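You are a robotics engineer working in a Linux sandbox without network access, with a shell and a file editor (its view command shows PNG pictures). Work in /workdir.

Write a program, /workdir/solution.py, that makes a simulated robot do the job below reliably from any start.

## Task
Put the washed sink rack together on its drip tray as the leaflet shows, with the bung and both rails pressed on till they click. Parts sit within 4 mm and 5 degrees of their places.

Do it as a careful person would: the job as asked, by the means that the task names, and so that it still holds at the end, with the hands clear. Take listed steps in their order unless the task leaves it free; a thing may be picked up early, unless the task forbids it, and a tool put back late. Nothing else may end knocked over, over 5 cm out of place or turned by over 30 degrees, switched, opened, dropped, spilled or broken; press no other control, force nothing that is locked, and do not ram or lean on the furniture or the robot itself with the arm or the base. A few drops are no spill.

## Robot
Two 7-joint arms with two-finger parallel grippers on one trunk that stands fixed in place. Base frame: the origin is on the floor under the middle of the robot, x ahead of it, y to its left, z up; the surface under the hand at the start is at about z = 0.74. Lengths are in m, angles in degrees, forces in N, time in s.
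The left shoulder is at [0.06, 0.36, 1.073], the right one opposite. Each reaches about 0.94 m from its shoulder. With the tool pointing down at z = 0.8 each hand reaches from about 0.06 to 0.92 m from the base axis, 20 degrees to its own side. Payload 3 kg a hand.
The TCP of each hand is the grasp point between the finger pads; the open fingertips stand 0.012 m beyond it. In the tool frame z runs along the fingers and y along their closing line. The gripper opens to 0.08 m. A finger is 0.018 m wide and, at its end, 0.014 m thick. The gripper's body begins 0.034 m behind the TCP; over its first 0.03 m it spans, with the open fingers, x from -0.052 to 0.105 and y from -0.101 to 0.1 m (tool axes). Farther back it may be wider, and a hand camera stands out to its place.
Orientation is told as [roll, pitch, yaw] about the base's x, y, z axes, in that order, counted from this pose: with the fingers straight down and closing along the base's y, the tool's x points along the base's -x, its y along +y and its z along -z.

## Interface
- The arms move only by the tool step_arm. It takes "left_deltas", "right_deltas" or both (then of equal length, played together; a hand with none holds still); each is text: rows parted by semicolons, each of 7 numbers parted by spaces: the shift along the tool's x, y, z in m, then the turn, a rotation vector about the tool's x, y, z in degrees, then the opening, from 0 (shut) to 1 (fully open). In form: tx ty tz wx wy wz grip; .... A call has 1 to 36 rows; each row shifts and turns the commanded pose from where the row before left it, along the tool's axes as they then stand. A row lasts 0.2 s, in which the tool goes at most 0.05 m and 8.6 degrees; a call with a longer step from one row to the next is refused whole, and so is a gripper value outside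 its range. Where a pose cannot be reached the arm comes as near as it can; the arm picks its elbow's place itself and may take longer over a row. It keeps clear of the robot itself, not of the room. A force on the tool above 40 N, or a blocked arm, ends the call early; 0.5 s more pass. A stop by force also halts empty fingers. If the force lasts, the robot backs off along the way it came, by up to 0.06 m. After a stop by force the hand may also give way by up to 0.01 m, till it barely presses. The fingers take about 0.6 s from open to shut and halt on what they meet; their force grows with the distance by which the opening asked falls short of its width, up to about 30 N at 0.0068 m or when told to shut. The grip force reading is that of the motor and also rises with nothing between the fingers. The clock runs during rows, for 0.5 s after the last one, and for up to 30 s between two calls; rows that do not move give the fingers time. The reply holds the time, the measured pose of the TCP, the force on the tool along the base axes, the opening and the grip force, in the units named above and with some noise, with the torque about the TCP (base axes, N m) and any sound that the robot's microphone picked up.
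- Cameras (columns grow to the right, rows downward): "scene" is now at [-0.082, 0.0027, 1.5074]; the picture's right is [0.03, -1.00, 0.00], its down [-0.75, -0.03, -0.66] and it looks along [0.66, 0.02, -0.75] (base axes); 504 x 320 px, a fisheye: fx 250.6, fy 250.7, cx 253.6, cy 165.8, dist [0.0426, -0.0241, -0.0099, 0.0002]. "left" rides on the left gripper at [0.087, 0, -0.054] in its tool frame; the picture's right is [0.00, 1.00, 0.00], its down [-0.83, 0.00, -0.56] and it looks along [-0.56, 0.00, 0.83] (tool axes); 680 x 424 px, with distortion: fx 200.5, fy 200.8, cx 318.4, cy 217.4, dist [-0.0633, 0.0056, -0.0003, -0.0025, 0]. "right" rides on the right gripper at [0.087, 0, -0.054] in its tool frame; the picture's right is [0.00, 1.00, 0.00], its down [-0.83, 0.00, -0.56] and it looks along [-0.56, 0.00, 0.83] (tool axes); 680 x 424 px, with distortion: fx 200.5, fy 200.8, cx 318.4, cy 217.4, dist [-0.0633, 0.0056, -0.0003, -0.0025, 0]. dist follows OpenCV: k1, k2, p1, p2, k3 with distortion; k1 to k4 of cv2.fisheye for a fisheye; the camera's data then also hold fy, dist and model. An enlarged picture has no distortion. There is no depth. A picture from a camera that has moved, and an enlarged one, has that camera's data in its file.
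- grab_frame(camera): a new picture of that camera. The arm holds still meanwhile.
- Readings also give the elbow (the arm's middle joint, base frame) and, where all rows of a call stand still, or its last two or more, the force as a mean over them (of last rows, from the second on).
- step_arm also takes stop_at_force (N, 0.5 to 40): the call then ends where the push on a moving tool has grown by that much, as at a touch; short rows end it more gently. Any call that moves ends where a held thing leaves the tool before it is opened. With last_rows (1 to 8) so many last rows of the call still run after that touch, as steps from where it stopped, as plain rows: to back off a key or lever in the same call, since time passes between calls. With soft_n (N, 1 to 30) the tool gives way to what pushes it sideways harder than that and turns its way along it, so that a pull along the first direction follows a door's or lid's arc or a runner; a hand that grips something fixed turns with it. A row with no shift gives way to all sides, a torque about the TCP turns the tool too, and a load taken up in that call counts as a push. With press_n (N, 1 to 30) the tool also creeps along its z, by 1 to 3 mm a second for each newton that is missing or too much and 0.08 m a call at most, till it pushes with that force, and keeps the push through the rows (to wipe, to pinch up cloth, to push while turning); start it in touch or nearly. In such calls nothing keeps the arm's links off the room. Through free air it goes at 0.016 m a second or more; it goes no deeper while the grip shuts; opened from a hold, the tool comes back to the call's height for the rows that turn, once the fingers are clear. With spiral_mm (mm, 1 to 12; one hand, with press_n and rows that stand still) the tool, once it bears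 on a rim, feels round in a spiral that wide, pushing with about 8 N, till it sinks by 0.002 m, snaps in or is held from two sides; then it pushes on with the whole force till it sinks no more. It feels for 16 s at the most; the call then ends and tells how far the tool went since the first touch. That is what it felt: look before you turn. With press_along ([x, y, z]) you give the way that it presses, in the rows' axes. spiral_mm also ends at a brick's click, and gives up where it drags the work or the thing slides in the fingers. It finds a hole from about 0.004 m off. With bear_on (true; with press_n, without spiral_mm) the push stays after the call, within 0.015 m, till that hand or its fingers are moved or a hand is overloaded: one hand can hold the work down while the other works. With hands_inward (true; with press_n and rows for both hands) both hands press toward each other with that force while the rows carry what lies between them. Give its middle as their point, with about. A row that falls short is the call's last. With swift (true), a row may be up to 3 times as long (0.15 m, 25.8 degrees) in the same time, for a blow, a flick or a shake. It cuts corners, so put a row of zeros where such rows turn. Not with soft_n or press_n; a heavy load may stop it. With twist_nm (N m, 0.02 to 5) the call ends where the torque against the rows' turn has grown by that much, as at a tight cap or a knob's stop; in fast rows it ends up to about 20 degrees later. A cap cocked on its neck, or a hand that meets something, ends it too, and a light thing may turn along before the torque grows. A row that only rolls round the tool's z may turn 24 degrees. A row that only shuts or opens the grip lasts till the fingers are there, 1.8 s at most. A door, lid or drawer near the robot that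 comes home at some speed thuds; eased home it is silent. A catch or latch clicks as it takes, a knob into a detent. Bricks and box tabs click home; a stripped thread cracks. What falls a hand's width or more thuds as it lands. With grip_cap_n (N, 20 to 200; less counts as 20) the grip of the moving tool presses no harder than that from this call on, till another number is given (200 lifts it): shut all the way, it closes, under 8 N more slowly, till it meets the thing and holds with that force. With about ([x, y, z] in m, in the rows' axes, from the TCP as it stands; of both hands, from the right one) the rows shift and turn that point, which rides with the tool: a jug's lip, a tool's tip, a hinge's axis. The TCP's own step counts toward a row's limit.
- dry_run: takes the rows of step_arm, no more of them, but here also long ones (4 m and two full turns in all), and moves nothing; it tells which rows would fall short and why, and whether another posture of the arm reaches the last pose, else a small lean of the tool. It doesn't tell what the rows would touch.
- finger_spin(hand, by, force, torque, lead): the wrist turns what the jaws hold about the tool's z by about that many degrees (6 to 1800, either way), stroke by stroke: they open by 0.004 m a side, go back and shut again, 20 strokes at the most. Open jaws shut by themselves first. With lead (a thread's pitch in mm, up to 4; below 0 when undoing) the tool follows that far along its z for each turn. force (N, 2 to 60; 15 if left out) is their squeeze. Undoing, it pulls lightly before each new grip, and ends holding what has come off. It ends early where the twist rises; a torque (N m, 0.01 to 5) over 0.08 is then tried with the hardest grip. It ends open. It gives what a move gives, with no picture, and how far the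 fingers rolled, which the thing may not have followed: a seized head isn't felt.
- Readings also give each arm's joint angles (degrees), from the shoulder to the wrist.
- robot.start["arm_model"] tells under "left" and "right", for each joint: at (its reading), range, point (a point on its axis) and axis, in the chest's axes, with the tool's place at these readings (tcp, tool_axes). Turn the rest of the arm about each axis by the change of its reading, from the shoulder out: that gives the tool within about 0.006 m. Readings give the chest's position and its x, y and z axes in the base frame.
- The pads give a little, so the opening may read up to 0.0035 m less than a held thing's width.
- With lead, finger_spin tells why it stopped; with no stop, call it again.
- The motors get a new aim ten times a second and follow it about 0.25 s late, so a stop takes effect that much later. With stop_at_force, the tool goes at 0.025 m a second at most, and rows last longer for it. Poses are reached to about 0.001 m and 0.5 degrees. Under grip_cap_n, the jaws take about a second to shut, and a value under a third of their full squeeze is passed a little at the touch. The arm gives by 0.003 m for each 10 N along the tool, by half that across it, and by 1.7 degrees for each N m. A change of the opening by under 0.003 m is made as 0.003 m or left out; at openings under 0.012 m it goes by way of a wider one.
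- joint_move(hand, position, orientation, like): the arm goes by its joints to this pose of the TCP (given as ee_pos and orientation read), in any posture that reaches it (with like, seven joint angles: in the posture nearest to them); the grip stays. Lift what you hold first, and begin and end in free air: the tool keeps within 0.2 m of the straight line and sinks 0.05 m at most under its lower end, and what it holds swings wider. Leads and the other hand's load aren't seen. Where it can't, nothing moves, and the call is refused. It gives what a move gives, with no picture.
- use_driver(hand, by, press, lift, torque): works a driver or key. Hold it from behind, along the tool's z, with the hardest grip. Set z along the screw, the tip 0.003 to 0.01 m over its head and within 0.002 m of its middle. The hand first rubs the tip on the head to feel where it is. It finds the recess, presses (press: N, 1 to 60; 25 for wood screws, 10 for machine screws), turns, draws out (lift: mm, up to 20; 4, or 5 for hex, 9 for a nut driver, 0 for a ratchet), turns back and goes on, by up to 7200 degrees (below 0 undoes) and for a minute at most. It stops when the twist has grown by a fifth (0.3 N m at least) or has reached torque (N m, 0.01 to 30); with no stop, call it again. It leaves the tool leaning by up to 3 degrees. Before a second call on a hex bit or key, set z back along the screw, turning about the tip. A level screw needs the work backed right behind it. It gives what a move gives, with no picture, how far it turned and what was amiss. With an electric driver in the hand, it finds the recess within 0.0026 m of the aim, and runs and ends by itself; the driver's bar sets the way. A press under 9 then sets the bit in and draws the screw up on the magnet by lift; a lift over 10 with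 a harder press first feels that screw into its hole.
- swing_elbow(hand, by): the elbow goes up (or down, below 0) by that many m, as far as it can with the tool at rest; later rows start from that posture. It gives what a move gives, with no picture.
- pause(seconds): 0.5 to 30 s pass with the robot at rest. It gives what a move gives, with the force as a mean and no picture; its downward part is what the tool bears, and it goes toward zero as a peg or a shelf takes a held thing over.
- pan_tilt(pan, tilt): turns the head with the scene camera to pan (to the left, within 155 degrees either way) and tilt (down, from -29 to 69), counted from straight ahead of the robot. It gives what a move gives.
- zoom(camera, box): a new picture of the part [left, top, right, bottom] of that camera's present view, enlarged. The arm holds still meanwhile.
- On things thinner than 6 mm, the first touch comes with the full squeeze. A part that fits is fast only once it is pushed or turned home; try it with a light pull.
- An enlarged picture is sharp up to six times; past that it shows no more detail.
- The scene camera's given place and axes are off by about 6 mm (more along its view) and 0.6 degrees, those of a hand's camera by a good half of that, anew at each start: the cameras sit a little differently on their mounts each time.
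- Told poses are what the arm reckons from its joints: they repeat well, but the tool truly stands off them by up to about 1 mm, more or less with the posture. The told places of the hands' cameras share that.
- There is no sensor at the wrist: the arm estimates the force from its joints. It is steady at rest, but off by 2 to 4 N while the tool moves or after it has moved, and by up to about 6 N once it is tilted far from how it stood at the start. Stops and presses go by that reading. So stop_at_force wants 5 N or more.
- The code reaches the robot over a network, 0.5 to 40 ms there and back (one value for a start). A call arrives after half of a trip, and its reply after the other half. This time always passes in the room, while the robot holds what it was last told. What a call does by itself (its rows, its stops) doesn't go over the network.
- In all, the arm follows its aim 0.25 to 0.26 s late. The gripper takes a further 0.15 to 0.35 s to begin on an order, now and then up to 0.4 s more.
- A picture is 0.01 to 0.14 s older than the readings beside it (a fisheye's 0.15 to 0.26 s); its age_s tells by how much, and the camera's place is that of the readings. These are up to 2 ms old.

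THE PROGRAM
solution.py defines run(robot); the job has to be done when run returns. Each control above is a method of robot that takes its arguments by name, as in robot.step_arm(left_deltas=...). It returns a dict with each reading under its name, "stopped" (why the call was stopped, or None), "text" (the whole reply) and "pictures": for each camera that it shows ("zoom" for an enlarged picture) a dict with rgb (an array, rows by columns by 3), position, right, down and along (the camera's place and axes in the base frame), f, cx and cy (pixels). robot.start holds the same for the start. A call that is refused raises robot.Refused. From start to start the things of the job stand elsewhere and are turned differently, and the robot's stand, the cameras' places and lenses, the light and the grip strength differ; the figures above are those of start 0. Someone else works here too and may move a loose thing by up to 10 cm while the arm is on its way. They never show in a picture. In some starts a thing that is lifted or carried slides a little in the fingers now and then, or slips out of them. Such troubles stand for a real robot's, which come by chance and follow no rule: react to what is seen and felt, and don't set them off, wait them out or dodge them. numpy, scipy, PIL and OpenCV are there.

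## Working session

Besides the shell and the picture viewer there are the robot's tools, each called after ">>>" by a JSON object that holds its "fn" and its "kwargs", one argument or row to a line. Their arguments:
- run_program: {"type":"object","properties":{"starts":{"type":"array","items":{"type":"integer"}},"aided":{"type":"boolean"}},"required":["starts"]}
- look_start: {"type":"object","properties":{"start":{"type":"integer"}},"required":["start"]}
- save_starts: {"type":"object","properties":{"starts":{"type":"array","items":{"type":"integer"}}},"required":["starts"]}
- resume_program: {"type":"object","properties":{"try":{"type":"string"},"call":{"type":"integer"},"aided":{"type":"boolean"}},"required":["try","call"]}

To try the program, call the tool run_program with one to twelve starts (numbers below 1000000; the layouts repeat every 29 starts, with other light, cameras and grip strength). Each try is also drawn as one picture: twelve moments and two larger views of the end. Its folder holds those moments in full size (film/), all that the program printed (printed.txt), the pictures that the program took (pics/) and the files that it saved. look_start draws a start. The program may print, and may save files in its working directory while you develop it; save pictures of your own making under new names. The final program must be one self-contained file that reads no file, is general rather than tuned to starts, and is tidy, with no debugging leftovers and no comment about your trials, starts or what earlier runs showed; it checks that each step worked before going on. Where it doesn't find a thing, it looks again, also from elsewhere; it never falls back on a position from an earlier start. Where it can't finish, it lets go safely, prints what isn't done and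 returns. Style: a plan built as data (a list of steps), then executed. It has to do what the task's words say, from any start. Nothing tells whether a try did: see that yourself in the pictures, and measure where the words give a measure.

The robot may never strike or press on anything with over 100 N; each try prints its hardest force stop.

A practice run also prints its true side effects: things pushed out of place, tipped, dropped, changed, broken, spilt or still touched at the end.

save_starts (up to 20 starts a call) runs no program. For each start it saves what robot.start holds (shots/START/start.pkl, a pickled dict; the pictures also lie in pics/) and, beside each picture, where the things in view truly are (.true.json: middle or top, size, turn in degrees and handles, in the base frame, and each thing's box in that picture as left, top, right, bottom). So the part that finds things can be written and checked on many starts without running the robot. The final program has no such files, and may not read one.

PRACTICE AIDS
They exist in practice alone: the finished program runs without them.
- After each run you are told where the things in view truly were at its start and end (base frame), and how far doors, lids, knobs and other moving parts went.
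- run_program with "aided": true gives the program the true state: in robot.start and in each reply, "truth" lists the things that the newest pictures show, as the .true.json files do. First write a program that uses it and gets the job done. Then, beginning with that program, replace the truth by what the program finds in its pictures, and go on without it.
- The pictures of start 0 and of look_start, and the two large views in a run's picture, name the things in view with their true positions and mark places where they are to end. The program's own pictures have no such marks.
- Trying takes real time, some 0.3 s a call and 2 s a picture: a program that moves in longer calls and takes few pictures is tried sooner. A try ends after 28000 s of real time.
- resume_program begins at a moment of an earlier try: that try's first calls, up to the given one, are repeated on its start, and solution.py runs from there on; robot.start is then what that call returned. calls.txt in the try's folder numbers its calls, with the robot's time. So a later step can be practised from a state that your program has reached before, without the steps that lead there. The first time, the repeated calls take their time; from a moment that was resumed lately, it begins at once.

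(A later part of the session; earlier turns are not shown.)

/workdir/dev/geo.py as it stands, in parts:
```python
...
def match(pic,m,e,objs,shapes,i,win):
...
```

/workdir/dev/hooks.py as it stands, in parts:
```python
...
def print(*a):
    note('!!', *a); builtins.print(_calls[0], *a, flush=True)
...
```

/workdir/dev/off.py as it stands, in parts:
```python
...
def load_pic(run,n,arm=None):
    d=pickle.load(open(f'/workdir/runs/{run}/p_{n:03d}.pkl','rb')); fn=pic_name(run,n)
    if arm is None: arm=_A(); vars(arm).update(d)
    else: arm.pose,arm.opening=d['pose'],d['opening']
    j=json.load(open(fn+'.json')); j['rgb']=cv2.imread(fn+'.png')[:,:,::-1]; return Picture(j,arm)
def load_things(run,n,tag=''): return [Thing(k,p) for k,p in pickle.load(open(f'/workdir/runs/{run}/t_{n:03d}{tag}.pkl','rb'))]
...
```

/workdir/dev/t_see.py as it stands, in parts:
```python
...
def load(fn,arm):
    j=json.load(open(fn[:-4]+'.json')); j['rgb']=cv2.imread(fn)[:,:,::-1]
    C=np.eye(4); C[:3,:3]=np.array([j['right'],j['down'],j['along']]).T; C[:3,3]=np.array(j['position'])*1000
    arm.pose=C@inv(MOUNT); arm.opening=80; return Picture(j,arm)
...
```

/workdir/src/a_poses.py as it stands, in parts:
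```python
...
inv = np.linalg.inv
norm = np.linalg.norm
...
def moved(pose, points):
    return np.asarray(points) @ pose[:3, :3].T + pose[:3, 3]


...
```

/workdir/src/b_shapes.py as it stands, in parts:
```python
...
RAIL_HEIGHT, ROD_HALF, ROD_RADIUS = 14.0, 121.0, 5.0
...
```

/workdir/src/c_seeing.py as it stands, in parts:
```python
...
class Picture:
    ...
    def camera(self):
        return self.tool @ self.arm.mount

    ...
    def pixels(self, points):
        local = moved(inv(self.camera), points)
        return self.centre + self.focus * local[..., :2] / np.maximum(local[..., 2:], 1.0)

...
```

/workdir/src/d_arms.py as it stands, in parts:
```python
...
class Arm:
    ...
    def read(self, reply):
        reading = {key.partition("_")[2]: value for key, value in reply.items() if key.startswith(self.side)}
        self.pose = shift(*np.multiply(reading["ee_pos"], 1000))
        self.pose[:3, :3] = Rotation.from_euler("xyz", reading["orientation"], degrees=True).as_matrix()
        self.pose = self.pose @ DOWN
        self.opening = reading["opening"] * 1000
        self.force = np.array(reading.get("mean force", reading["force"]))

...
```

View /tmp/m.jpg

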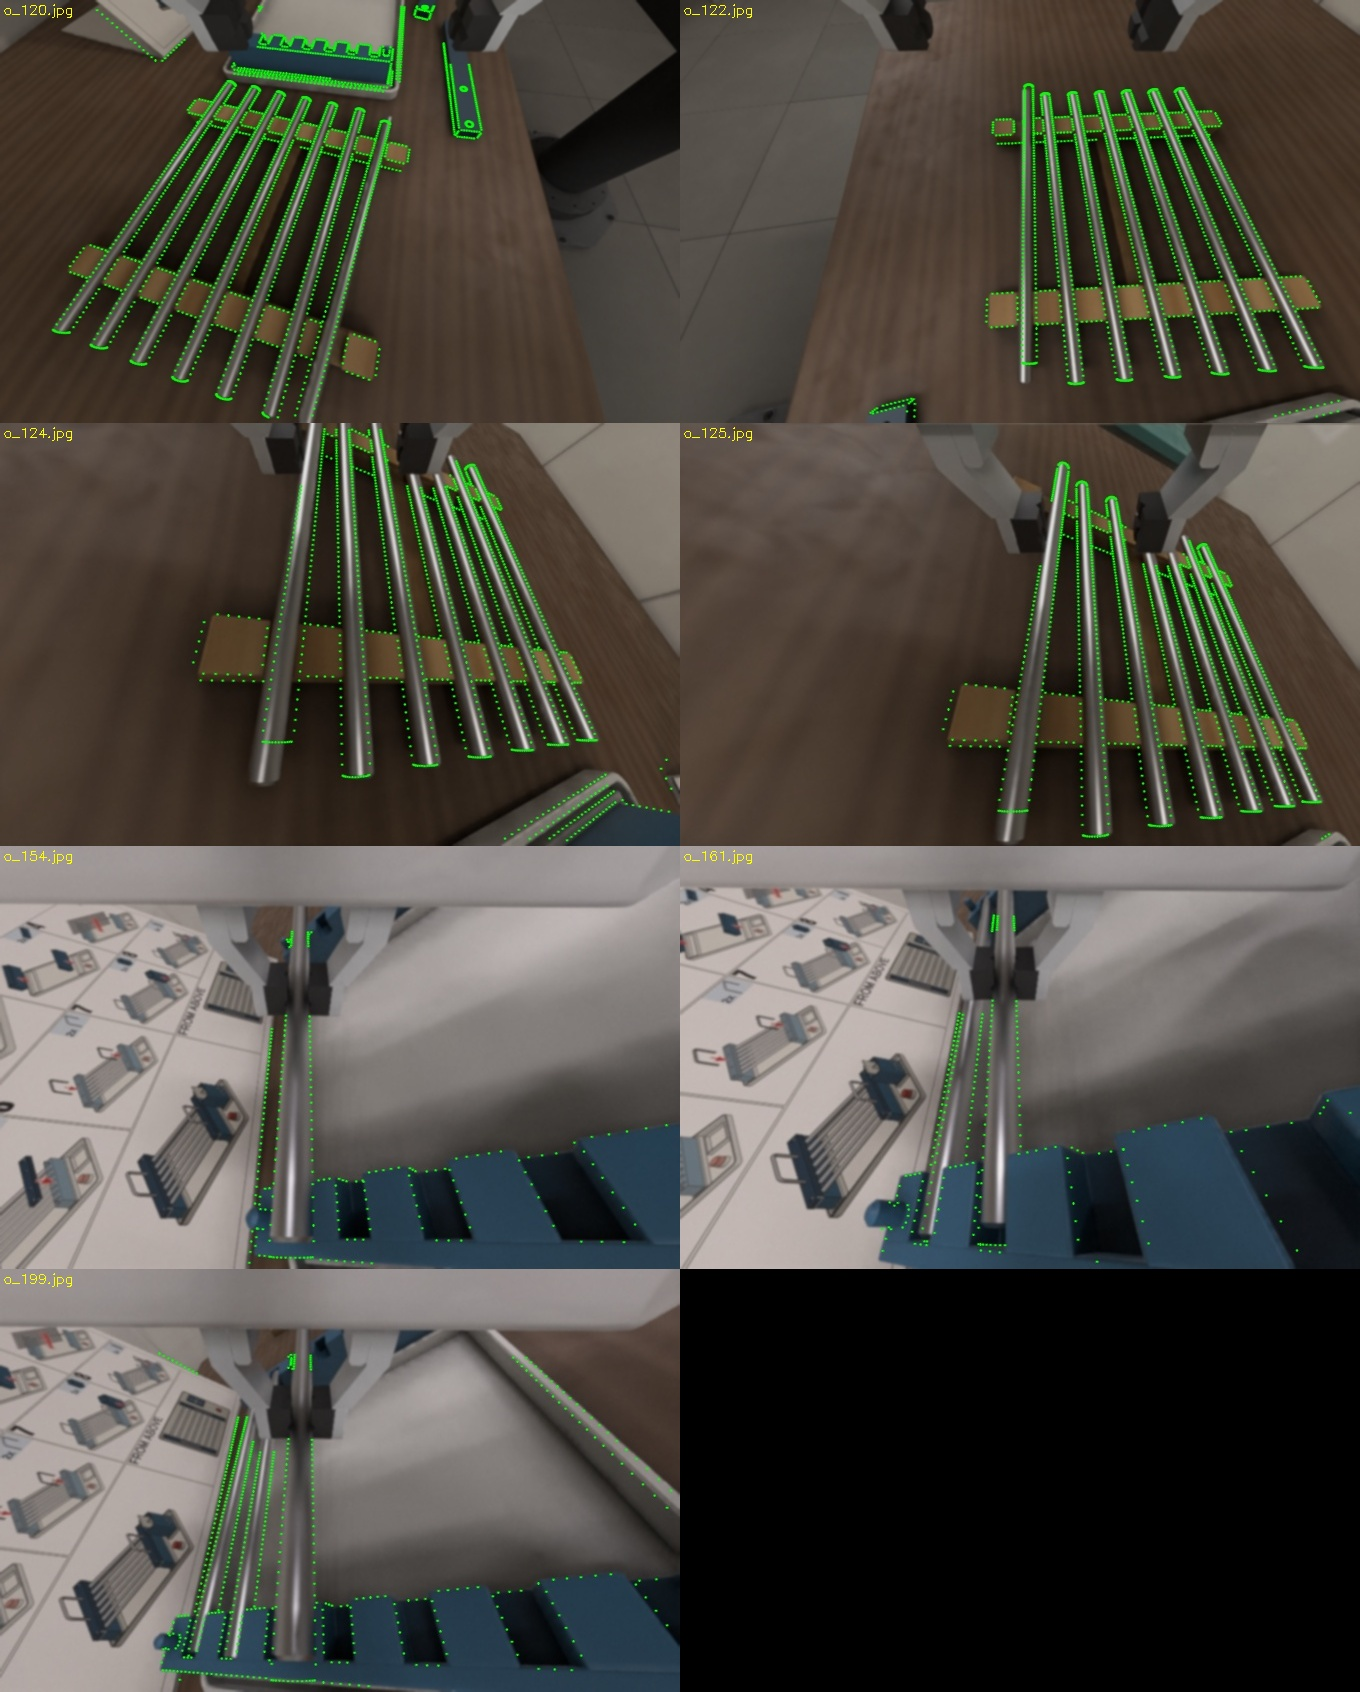

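```bash
cd /workdir && cat > dev/t_end.py <<'E'
exec(open('/workdir/dev/off.py').read())
import re
def rod_end(rod,picture,reach=25):
    eye=moved(inv(rod.pose),picture.camera[:3,3]); way=np.sign(eye[0])
    angles=np.arctan2(eye[2],eye[1])+np.radians(np.linspace(-45,45,9))
    steps=np.arange(-reach,reach,0.2)
    pts=np.stack(np.broadcast_arrays(way*(ROD_HALF+steps)[:,None],ROD_RADIUS*np.cos(angles),ROD_RADIUS*np.sin(angles)),-1)
    px=picture.pixels(moved(rod.pose,pts))
    col=cv2.remap(picture.rgb,px.astype(np.float32),None,cv2.INTER_CUBIC,borderMode=cv2.BORDER_REPLICATE)
    slope=norm(col[4:]-col[:-4],axis=2).mean(1)
    return steps[2:-2],slope,col,way,px
rows=[]
for run in sys.argv[1:]:
    cur=''
    for l in open(f'/workdir/runs/{run}/notes.txt'):
        if ' == ' in l: cur=l.split('==')[1].strip()
        if cur.startswith('rod') and re.match(r'\d+ (in hand|before take|after)',l):
            n=int(l.split()[0]); pic=load_pic(run,n); T=load_things(run,n)
            tool=pic.tool[:3,3]
            rods=[t for t in T if t.kind=='rod']
            def d(t):
                p=moved(inv(t.pose),tool-(50*Z if 'before' in l else 0)+(25*pic.tool[:3,2] if 'after' in l else 0)); return np.hypot(p[1],p[2])
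            rod=min(rods,key=d); rows.append((run,n,l.split()[1],rod_end(rod,pic)))
pickle.dump(rows,open('/tmp/ends.pkl','wb'))
E
python3 dev/t_end.py 022_start3 022_start4 022_start5 022_start6 022_start7 022_start9 020_start0 020_start1 020_start2 && python3 - <<'E'
import pickle,numpy as np,cv2
R=pickle.load(open('/tmp/ends.pkl','rb')); print(len(R))
for kind in ('in','before','after'):
    ims=[]
    for run,n,k,(s,sl,col,way,px) in R:
        if k!=kind: continue
        im=np.zeros((44,250,3),np.uint8); im[:18]=cv2.resize(np.clip(col,0,255).astype(np.uint8).transpose(1,0,2)[:,:,::-1],(250,18))
        pts=np.c_[np.arange(len(sl))+2,43-sl/sl.max()*24].astype(np.int32); cv2.polylines(im,[pts],False,(0,255,255)); im[18:,125]=(0,0,255)
        cv2.putText(im,'%s/%d %d'%(run[-1],n,sl.max()),(0,32),0,.38,(255,255,255)); ims.append(im)
    while len(ims)%6: ims.append(np.zeros_like(ims[0]))
    cv2.imwrite(f'/tmp/ends_{kind}.png',np.vstack([np.hstack(ims[i:i+6]) for i in range(0,len(ims),6)]))
cv2.imwrite('/tmp/ends.png',np.vstack([cv2.imread(f'/tmp/ends_{k}.png') for k in ('in','before','after')]))
E
```

```text
194
```

View /tmp/ends.png

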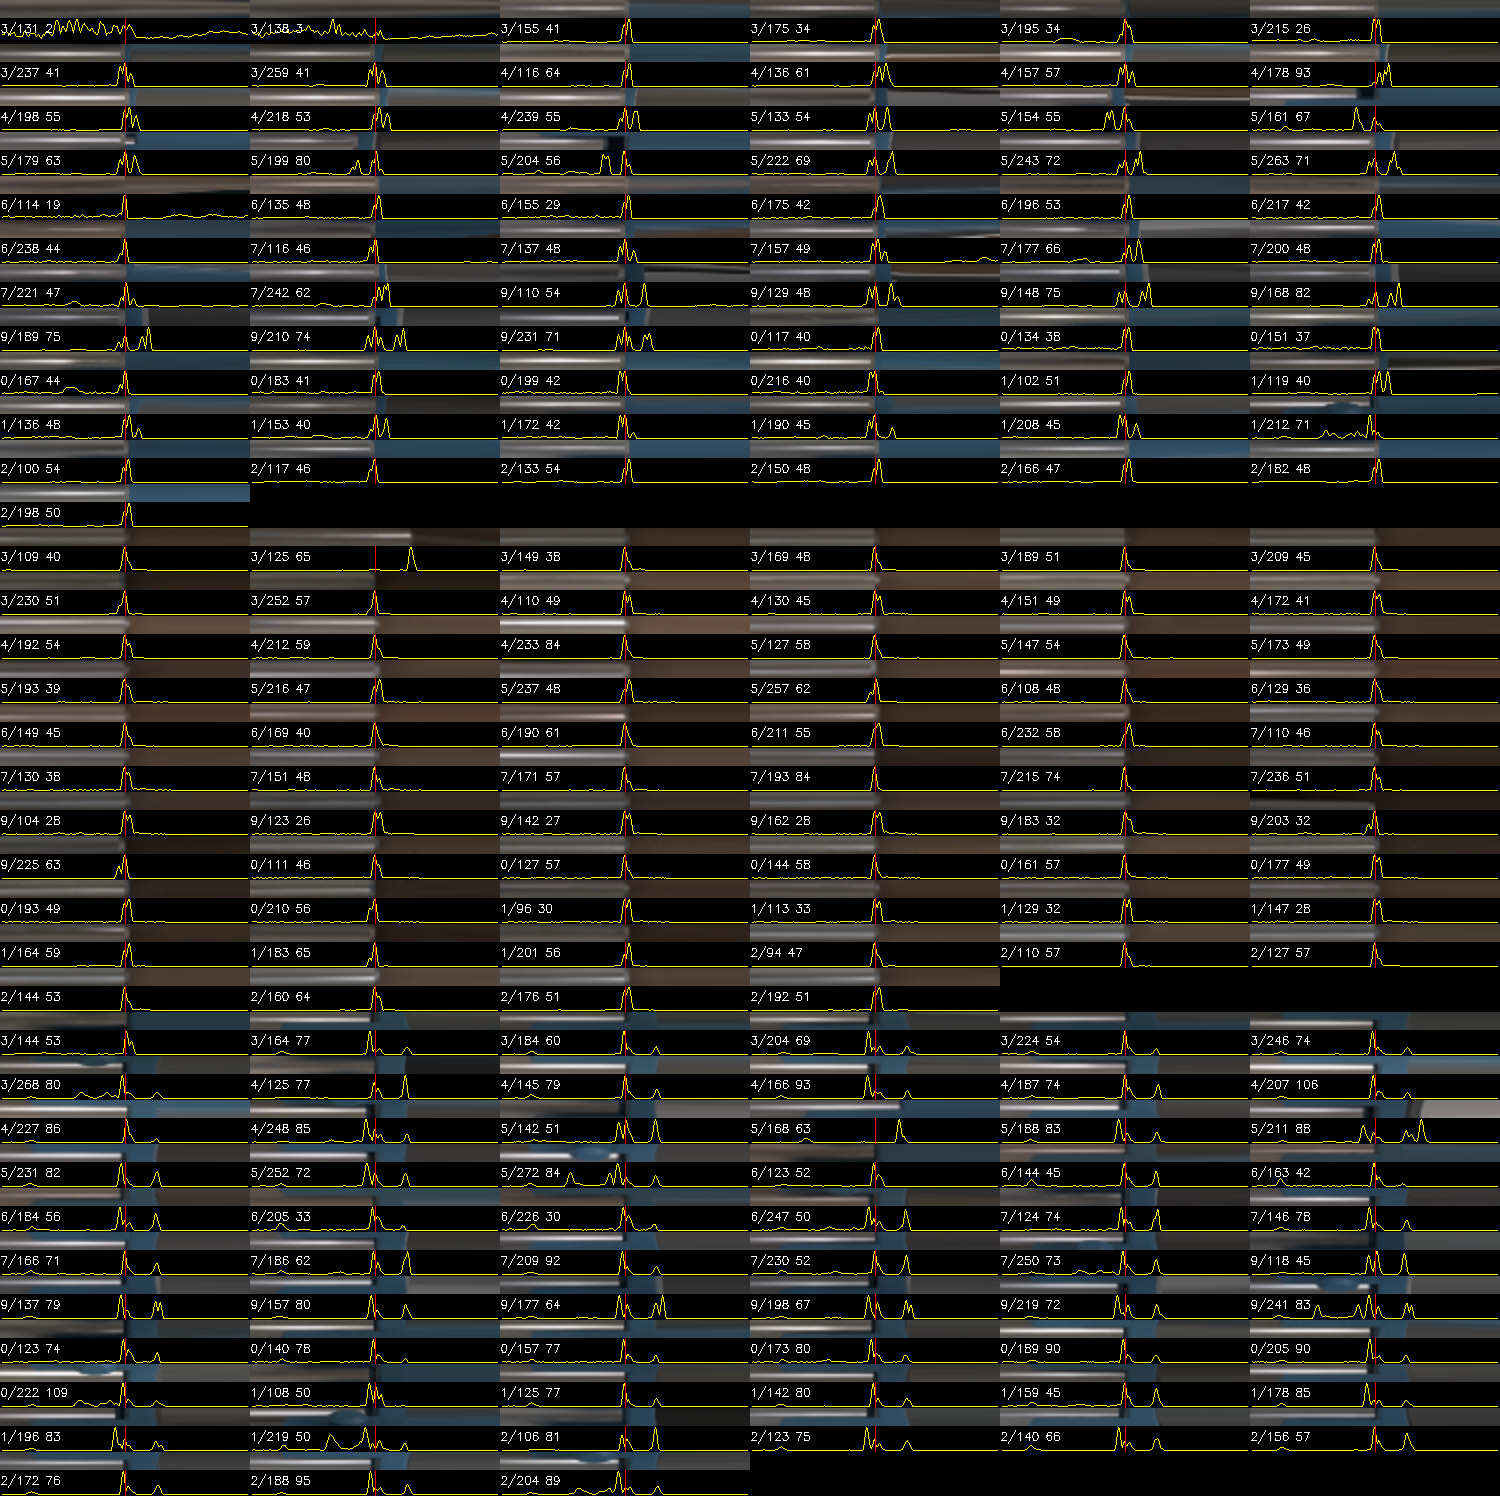

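```bash
cd /workdir && python3 - <<'E'
import pickle,numpy as np,cv2
R=pickle.load(open('/tmp/ends.pkl','rb'))
ims=[]
for run,n,k,(s,sl,col,way,px) in R:
    if k!='in': continue
    c=col[100:150]; sl=np.linalg.norm(c[2:]-c[:-2],axis=2).mean(1)
    im=np.zeros((100,200,3),np.uint8); im[:45]=cv2.resize(np.clip(c*1.4,0,255).astype(np.uint8).transpose(1,0,2)[:,:,::-1],(200,45),interpolation=cv2.INTER_CUBIC)
    pts=np.c_[(np.arange(len(sl))+1.5)*4,99-sl/sl.max()*50].astype(np.int32); cv2.polylines(im,[pts],False,(0,255,255)); im[45:,102]=(0,0,255); im[95:,2::20]=255
    cv2.putText(im,'%s/%d %d'%(run[-1],n,sl.max()),(0,60),0,.38,(255,255,255)); ims.append(im)
while len(ims)%7: ims.append(np.zeros_like(ims[0]))
cv2.imwrite(f'/tmp/ends.png',np.vstack([np.hstack(ims[i:i+7]) for i in range(0,len(ims),7)]))
E
```

```text
(no output)
```

View /tmp/ends.png

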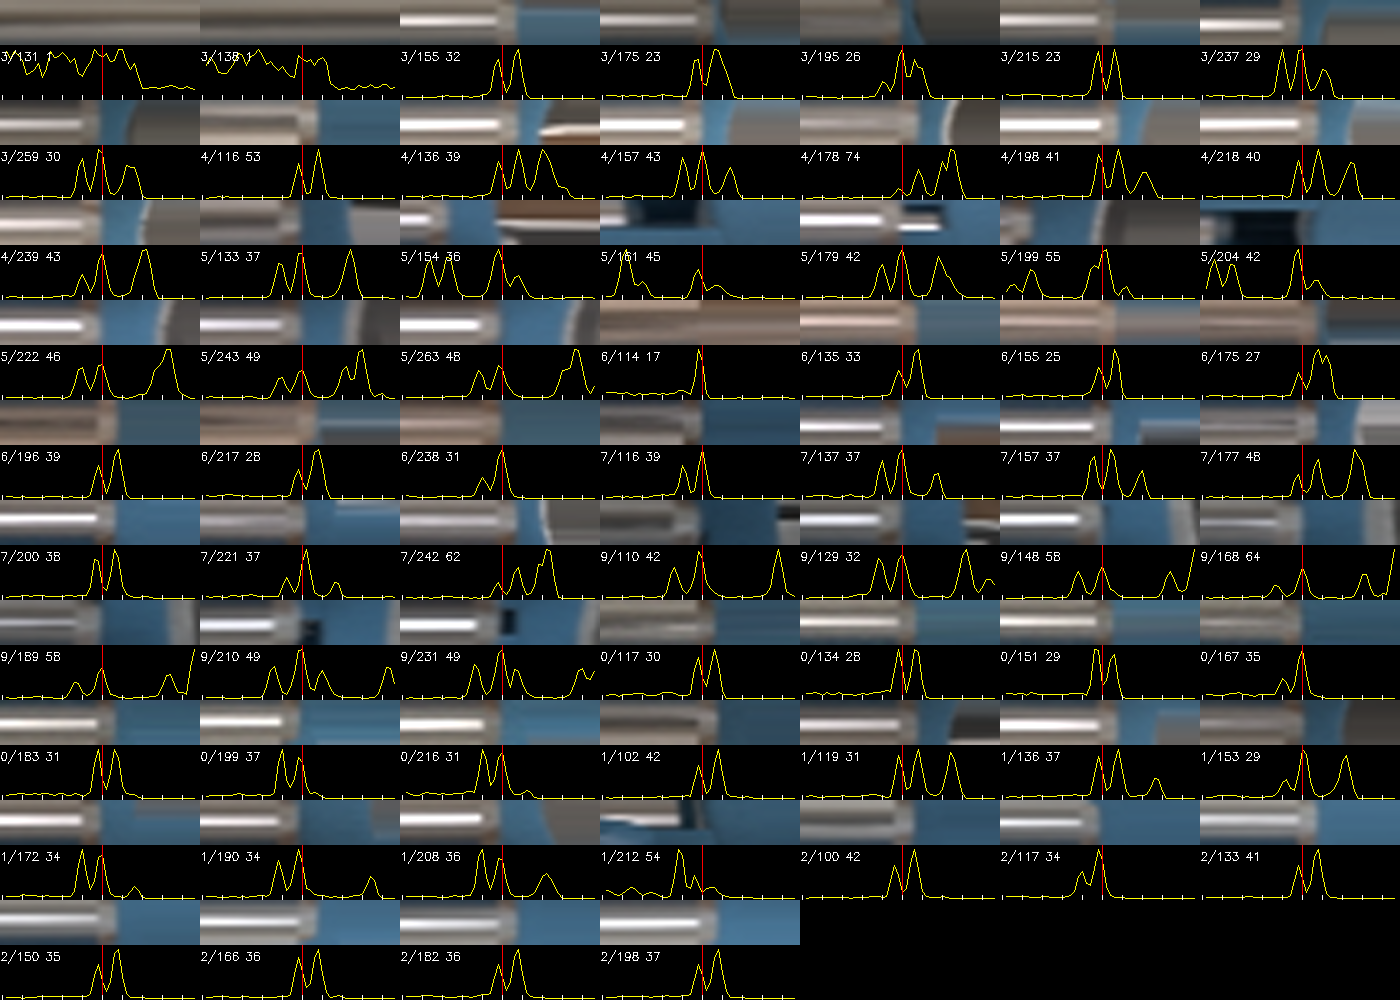

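```bash
cd /workdir && wc -l src/*.py && cat src/a_poses.py src/b_shapes.py
```

```text
   89 src/a_poses.py
  258 src/b_shapes.py
  319 src/c_seeing.py
  157 src/d_arms.py
  119 src/e_planning.py
  255 src/f_scene.py
  387 src/g_job.py
 1584 total
"""Puts the sink rack together on its drip tray, in the leaflet's order.

Every part has a small solid model. The hand cameras find the parts by colour and
locate them by fitting the models' edges; a part is located once more in the fingers,
together with its seat, just before it goes in. Lengths are in mm, angles in degrees,
and a pose is a 4x4 matrix in the robot's base frame.
"""
import itertools
import re
from dataclasses import dataclass

import cv2
import numpy as np
from scipy.optimize import least_squares
from scipy.spatial.transform import Rotation

# ---------------------------------------------------------------------------- poses

X, Y, Z = np.eye(3)
NONE = np.zeros(3)
inv = np.linalg.inv
norm = np.linalg.norm


def twist(six):
    """The pose with this shift and rotation vector."""
    pose = np.eye(4)
    pose[:3, :3] = cv2.Rodrigues(np.radians(np.asarray(six[3:], float)))[0]
    pose[:3, 3] = six[:3]
    return pose


def untwist(pose):
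    return np.r_[pose[:3, 3], Rotation.from_matrix(pose[:3, :3]).as_rotvec(degrees=True)]


def shift(x=0.0, y=0.0, z=0.0):
    return twist([x, y, z, 0, 0, 0])


def spin(axis, degrees, about=NONE):
    return shift(*about) @ twist([0, 0, 0, *(axis * degrees)]) @ shift(*np.negative(about))


def moved(pose, points):
    return np.asarray(points) @ pose[:3, :3].T + pose[:3, 3]


def unit(vectors):
    return vectors / np.maximum(norm(vectors, axis=-1, keepdims=True), 1e-9)


def heading(pose):
    return np.degrees(np.arctan2(pose[1, 0], pose[0, 0]))


def upright_at(pose):
    return shift(*pose[:3, 3]) @ spin(Z, heading(pose))


def spread_out(points, count):
    """Indices of `count` points that lie far from each other."""
    chosen, gap = [], norm(points - points.mean(0), axis=1)
    for _ in range(min(count, len(points))):
        chosen.append(gap.argmax())
        to_new = norm(points - points[chosen[-1]], axis=1)
        gap = to_new if len(chosen) == 1 else np.minimum(gap, to_new)
    return np.array(chosen)


def box_gaps(points, boxes):
    """Signed distance from each point to each box (rows of low corner, high corner)."""
    over = np.maximum(boxes[:, :3] - points[:, None], points[:, None] - boxes[:, 3:])
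    return norm(np.maximum(over, 0), axis=2) + np.minimum(over.max(2), 0)


def behind_boxes(points, eye, boxes, pose, grow):
    """Which points the boxes, grown a little and placed at `pose`, hide from `eye`."""
    local = moved(inv(pose), points)
    ray = moved(inv(pose), eye) - local
    ray[np.abs(ray) < 1e-6] = 1e-6
    low = (boxes[:, :3] - grow - local[:, None]) / ray[:, None]
    high = (boxes[:, 3:] + grow - local[:, None]) / ray[:, None]
    enter, leave = np.minimum(low, high).max(2), np.maximum(low, high).min(2)
    return ((enter < leave) & (leave > 0) & (enter < 1)).any(1)


DOWN = spin(Y, 180)
HALF_TURN = spin(Z, 180)

# --------------------------------------------------------------------------- shapes
# A shape's origin is the middle of its foot (a rod's: of its axis), x runs along it.

TABLE = 740.0
TRAY_FLOOR, POCKET_TOP = 4.0, 15.6
LEFT_POCKET, RIGHT_POCKET = (0, 150), (0, -80)
HOLDER_POCKET, DRAIN = (45, -137), (-60, -137)
END_HEIGHT, NOTCH_PITCH, NOTCH_DEPTH, NOTCH_BACK = 50.0, 26.0, 11.0, 6.5
RAIL_HEIGHT, ROD_HALF, ROD_RADIUS = 14.0, 121.0, 5.0
REST_PITCH, BLOCK_PITCH = 32.0, 40.0


class Shape:
    """Edges that a camera can see, probes that show its colour, and boxes that take up room."""

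    def __init__(self, colour, spacing=3.0):
        self.colour, self.spacing = colour, spacing
        self.rows, self.boxes, self.probes = [], [], []

    def line(self, start, end, face, other_face, radius=0.0):
        """An edge between two faces, given by their normals."""
        start, way = np.array(start, float), np.subtract(end, start)
        count = max(2, int(norm(way) / self.spacing))
        for share in (np.arange(count) + 1) / (count + 1):
            self.rows.append(np.r_[start + share * way, unit(way), face, other_face, radius])

    def tube(self, start, end, radius):
        """The two outlines of a cylinder."""
        for side in (1, -1):
            self.line(start, end, NONE, NONE, side * radius)

    def ring(self, centre, radius, cap, outward, axis=Z, count=24):
        """A round edge; `cap` and `outward` give the signs of its two faces' normals."""
        for angle in np.arange(count) * 2 * np.pi / count:
            spoke = np.cos(angle) * Y + np.sin(angle) * np.cross(axis, Y)
            self.rows.append(np.r_[centre + radius * spoke, np.cross(axis, spoke),
                                   cap * axis, outward * spoke, 0])

    def frame(self, centre, half_x, half_y, cap, outward, corner=0.0):
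        """A level rectangle of edges."""
        for side in (1, -1):
            for along, across, length, width in ((X, Y, half_x, half_y), (Y, X, half_y, half_x)):
                middle, arm = centre + side * width * across, (length - corner) * along
                self.line(middle - arm, middle + arm, cap * Z, outward * side * across)

    def posts(self, half_x, half_y, top):
        for i, j in itertools.product((1, -1), repeat=2):
            self.line((i * half_x, j * half_y, 0), (i * half_x, j * half_y, top), i * X, j * Y)

    def box(self, xs, ys, zs):
        self.boxes.append([min(xs), min(ys), min(zs), max(xs), max(ys), max(zs)])

    def block(self, half_x, half_y, top):
        self.frame(top * Z, half_x, half_y, 1, 1)
        self.frame(NONE, half_x, half_y, -1, 1)
        self.posts(half_x, half_y, top)
        self.box((-half_x, half_x), (-half_y, half_y), (0, top))

    def pocket(self, centre, half_x, half_y, wall, top, corner=1.0):
        """Four walls round an opening."""
        x, y = centre
        self.frame(np.r_[x, y, top], half_x, half_y, 1, -1, corner)
        self.frame(np.r_[x, y, top], half_x + wall, half_y + wall, 1, 1, corner)
        for side in (1, -1):
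            self.box((x + side * half_x, x + side * (half_x + wall)), (y - half_y, y + half_y), (0, top))
            self.box((x - half_x, x + half_x), (y + side * half_y, y + side * (half_y + wall)), (0, top))

    def finish(self):
        rows, self.boxes = np.array(self.rows), np.array(self.boxes, float)
        self.points, self.tangents, self.radii = rows[:, :3], rows[:, 3:6], rows[:, 12]
        self.faces = rows[:, 6:12].reshape(-1, 2, 3)
        clouds = []
        for box in self.boxes:
            axes = [np.linspace(a, b, 2 + int((b - a) / (5 if b - a < 260 else 10)))
                    for a, b in zip(box[:3], box[3:])]
            clouds.append(np.stack(np.meshgrid(*axes), -1).reshape(-1, 3))
        cloud = np.concatenate(clouds)
        self.cloud = cloud[box_gaps(cloud, self.boxes).min(1) > -0.01]
        self.low, self.high = self.cloud.min(0), self.cloud.max(0)
        self.middle = (self.low + self.high) / 2
        self.corners = np.array(list(itertools.product(*zip(self.low, self.high))))
        inner = self.cloud - np.clip((self.cloud - self.middle) * 0.3, -3, 3)
        self.probes = np.array(self.probes) if self.probes else inner[spread_out(inner, 28)]
        return self


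def tray_shape():
    shape = Shape("white", 5)
    shape.pocket((0, 0), 108, 171, 4, 17.7, corner=14)
    shape.box((-108, 108), (-171, 171), (0, TRAY_FLOOR))
    shape.spacing = 4
    shape.pocket(LEFT_POCKET, 98.65, 12.6, 3.8, POCKET_TOP)
    shape.pocket(RIGHT_POCKET, 98.65, 12.6, 3.8, POCKET_TOP)
    shape.pocket(HOLDER_POCKET, 35.6, 25.6, 2.85, POCKET_TOP)
    shape.ring(np.r_[DRAIN, POCKET_TOP], 14, 1, 1)
    shape.ring(np.r_[DRAIN, POCKET_TOP], 9.4, 1, -1)
    shape.box(np.add(DRAIN[0], (-10, 10)), np.add(DRAIN[1], (-10, 10)), (0, POCKET_TOP))
    return shape


def end_shape():
    """Its notches are open toward +y."""
    shape, top, floor = Shape("blue"), END_HEIGHT - 0.3, END_HEIGHT - NOTCH_DEPTH
    length, side, back = 97.9, 11.9, -NOTCH_BACK
    shape.frame(NONE, length, side, -1, 1)
    shape.posts(length, side, top)
    shape.line((-length, -side, top), (length, -side, top), Z, -Y)
    shape.box((-length, length), (-side, side), (0, floor))
    shape.box((-length, length), (-side, back), (floor, top))
    cuts = [-length, *(i * NOTCH_PITCH + half for i in range(-3, 4) for half in (-5.5, 5.5)), length]
    for a, b in zip(cuts[::2], cuts[1::2]):
        shape.line((a, side, top), (b, side, top), Z, Y)
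        shape.box((a, b), (-side, side), (floor, top))
    for a, b in zip(cuts[1::2], cuts[2::2]):
        shape.line((a, back, top), (b, back, top), Z, Y)
        shape.line((a, side, floor), (b, side, floor), Z, Y)
        for x, face in ((a, X), (b, -X)):
            shape.line((x, back, top), (x, side, top), Z, face)
            shape.line((x, side, floor), (x, side, top), Y, face)
    for way in (1, -1):
        shape.line((way * length, -side, top), (way * length, side, top), Z, way * X)
        shape.tube((way * 91, 0, top), (way * 91, 0, top + 8), 3.35)
        shape.ring(np.r_[way * 91, 0, top], 3.35, 0, 1, count=12)
        shape.box((way * 88.6, way * 93.4), (-2.4, 2.4), (top, top + 10))
    return shape


def rail_shape():
    shape = Shape("blue")
    shape.block(100, 12.03, RAIL_HEIGHT)
    for x, radius in ((91, 3.7), (-91, 3.7), (39, 3.33), (-39, 3.33)):
        shape.ring(np.r_[x, 0, RAIL_HEIGHT], radius, 1, 0, count=20)
    return shape


def holder_shape():
    shape = Shape("blue")
    shape.pocket((0, 0), 32, 22, 3, 89.2, corner=5)
    shape.frame(NONE, 35, 25, -1, 1, corner=5)
    shape.box((-32, 32), (-22, 22), (0, 3))
    for i, j in itertools.product((1, -1), repeat=2):
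        shape.tube((i * 30, j * 20, 2), (i * 30, j * 20, 86), 5)
    return shape


def divider_shape():
    shape = Shape("white")
    shape.block(31, 1.6, 104.5)
    shape.block(1.6, 21.1, 85)
    return shape


def bung_shape():
    shape = Shape("red", 1.5)
    shape.ring(25 * Z, 11, 1, 0, count=32)
    shape.ring(22.8 * Z, 13, 1, 1, count=32)
    shape.ring(8.7 * Z, 13, -1, 1, count=32)
    shape.ring(0.5 * Z, 8.7, -1, 1)
    shape.tube(8.7 * Z, 22.8 * Z, 13)
    shape.tube(1 * Z, 8 * Z, 8.85)
    for half_x, half_y in ((12, 5), (9.2, 9.2), (5, 12)):
        shape.box((-half_x, half_x), (-half_y, half_y), (8.7, 24.5))
    shape.box((-6, 6), (-6, 6), (0, 8.7))
    return shape


def hoop_shape():
    shape = Shape("steel", 2)
    shape.tube((-29, 0, 65), (29, 0, 65), 2.97)
    shape.box((-35, 35), (-2.1, 2.1), (62.9, 67.1))
    for way in (1, -1):
        shape.tube((way * 39, 0, 1), (way * 39, 0, 55), 2.97)
        shape.ring(np.r_[way * 39, 0, 0.3], 2.9, -1, 1)
        shape.box((way * 36.9, way * 41.1), (-2.1, 2.1), (0, 61))
    return shape


def rod_shape():
    shape = Shape("steel")
    shape.tube(-ROD_HALF * X, ROD_HALF * X, ROD_RADIUS)
    for way in (1, -1):
        shape.ring(way * (ROD_HALF - 0.2) * X, ROD_RADIUS, way, 1, axis=X, count=32)
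    for half_y, half_z in ((4.6, 1.9), (1.9, 4.6)):
        shape.box((-ROD_HALF, ROD_HALF), (-half_y, half_y), (-half_z, half_z))
    return shape


def block_shape():
    """The wooden block that the hoops stand in."""
    shape = Shape("wood")
    shape.block(55, 35, 15.5)
    return shape


def rest_shape():
    """The notched wooden rest that the rods lie on."""
    shape = Shape("wood", 4)
    cuts = [-124, *(i * REST_PITCH + half for i in range(-3, 4) for half in (-5.4, 5.4)), 124]
    for y in (80, -80):
        shape.frame(y * Y, 124, 10, 0, 1)
        shape.box((-124, 124), (y - 10, y + 10), (0, 14))
        for a, b in zip(cuts[::2], cuts[1::2]):
            shape.frame(np.r_[(a + b) / 2, y, 18.7], (b - a) / 2, 10, 1, 1)
            shape.box((a, b), (y - 10, y + 10), (14, 18.7))
            shape.probes += [((a + b) / 2, y + aside, 18.7) for aside in (-5, 5)]
    shape.box((-10, 10), (-70, 70), (0, 5.5))
    return shape


def leaflet_shape():
    shape = Shape("white", 6)
    shape.line((0, -210, 0), (0, 210, 0), -X, NONE)
    for y in (210, -210):
        shape.line((0, y, 0), (0, y, 200), -X, NONE)
    shape.box((0, 2), (-210, 210), (0, 290))
    shape.probes = [(0, y, z) for y in range(-200, 201, 25) for z in (5, 30)]
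    return shape


SHAPES = {make.__name__.removesuffix("_shape"): make().finish() for make in (
    tray_shape, end_shape, rail_shape, holder_shape, divider_shape, bung_shape,
    hoop_shape, rod_shape, block_shape, rest_shape, leaflet_shape)}

HAND_BODY = np.array([
    [-20, -100, -48, 20, 100, -35], [-30, -102, -112, 30, 102, -48], [-62, -62, -280, 62, 62, -112],
    [-55, -18, -88, -28, 18, -46], [72, -14, -88, 110, 14, -50], [25, -6, -105, 75, 6, -66]], float)


def finger_boxes(opening):
    """The room that the fingers take up, in the tool's frame."""
    boxes = []
    for half_x, inner, outer, low, high in ((9, 0, 14.3, -9, 11), (11, 4, 20, -17, -9), (12.5, 8, 25.5, -35, -17)):
        boxes.append([-half_x, opening / 2 + inner, low, half_x, opening / 2 + outer, high])
        boxes.append([-half_x, -opening / 2 - outer, low, half_x, -opening / 2 - inner, high])
    return np.array(boxes)


@dataclass(eq=False)
class Thing:
    kind: str
    pose: np.ndarray

    @property
    def shape(self):
        return SHAPES[self.kind]

    @property
    def middle(self):
        return moved(self.pose, self.shape.middle)

    @property
    def corners(self):
        return moved(self.pose, self.shape.corners)

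    @property
    def cloud(self):
        return moved(self.pose, self.shape.cloud)
```

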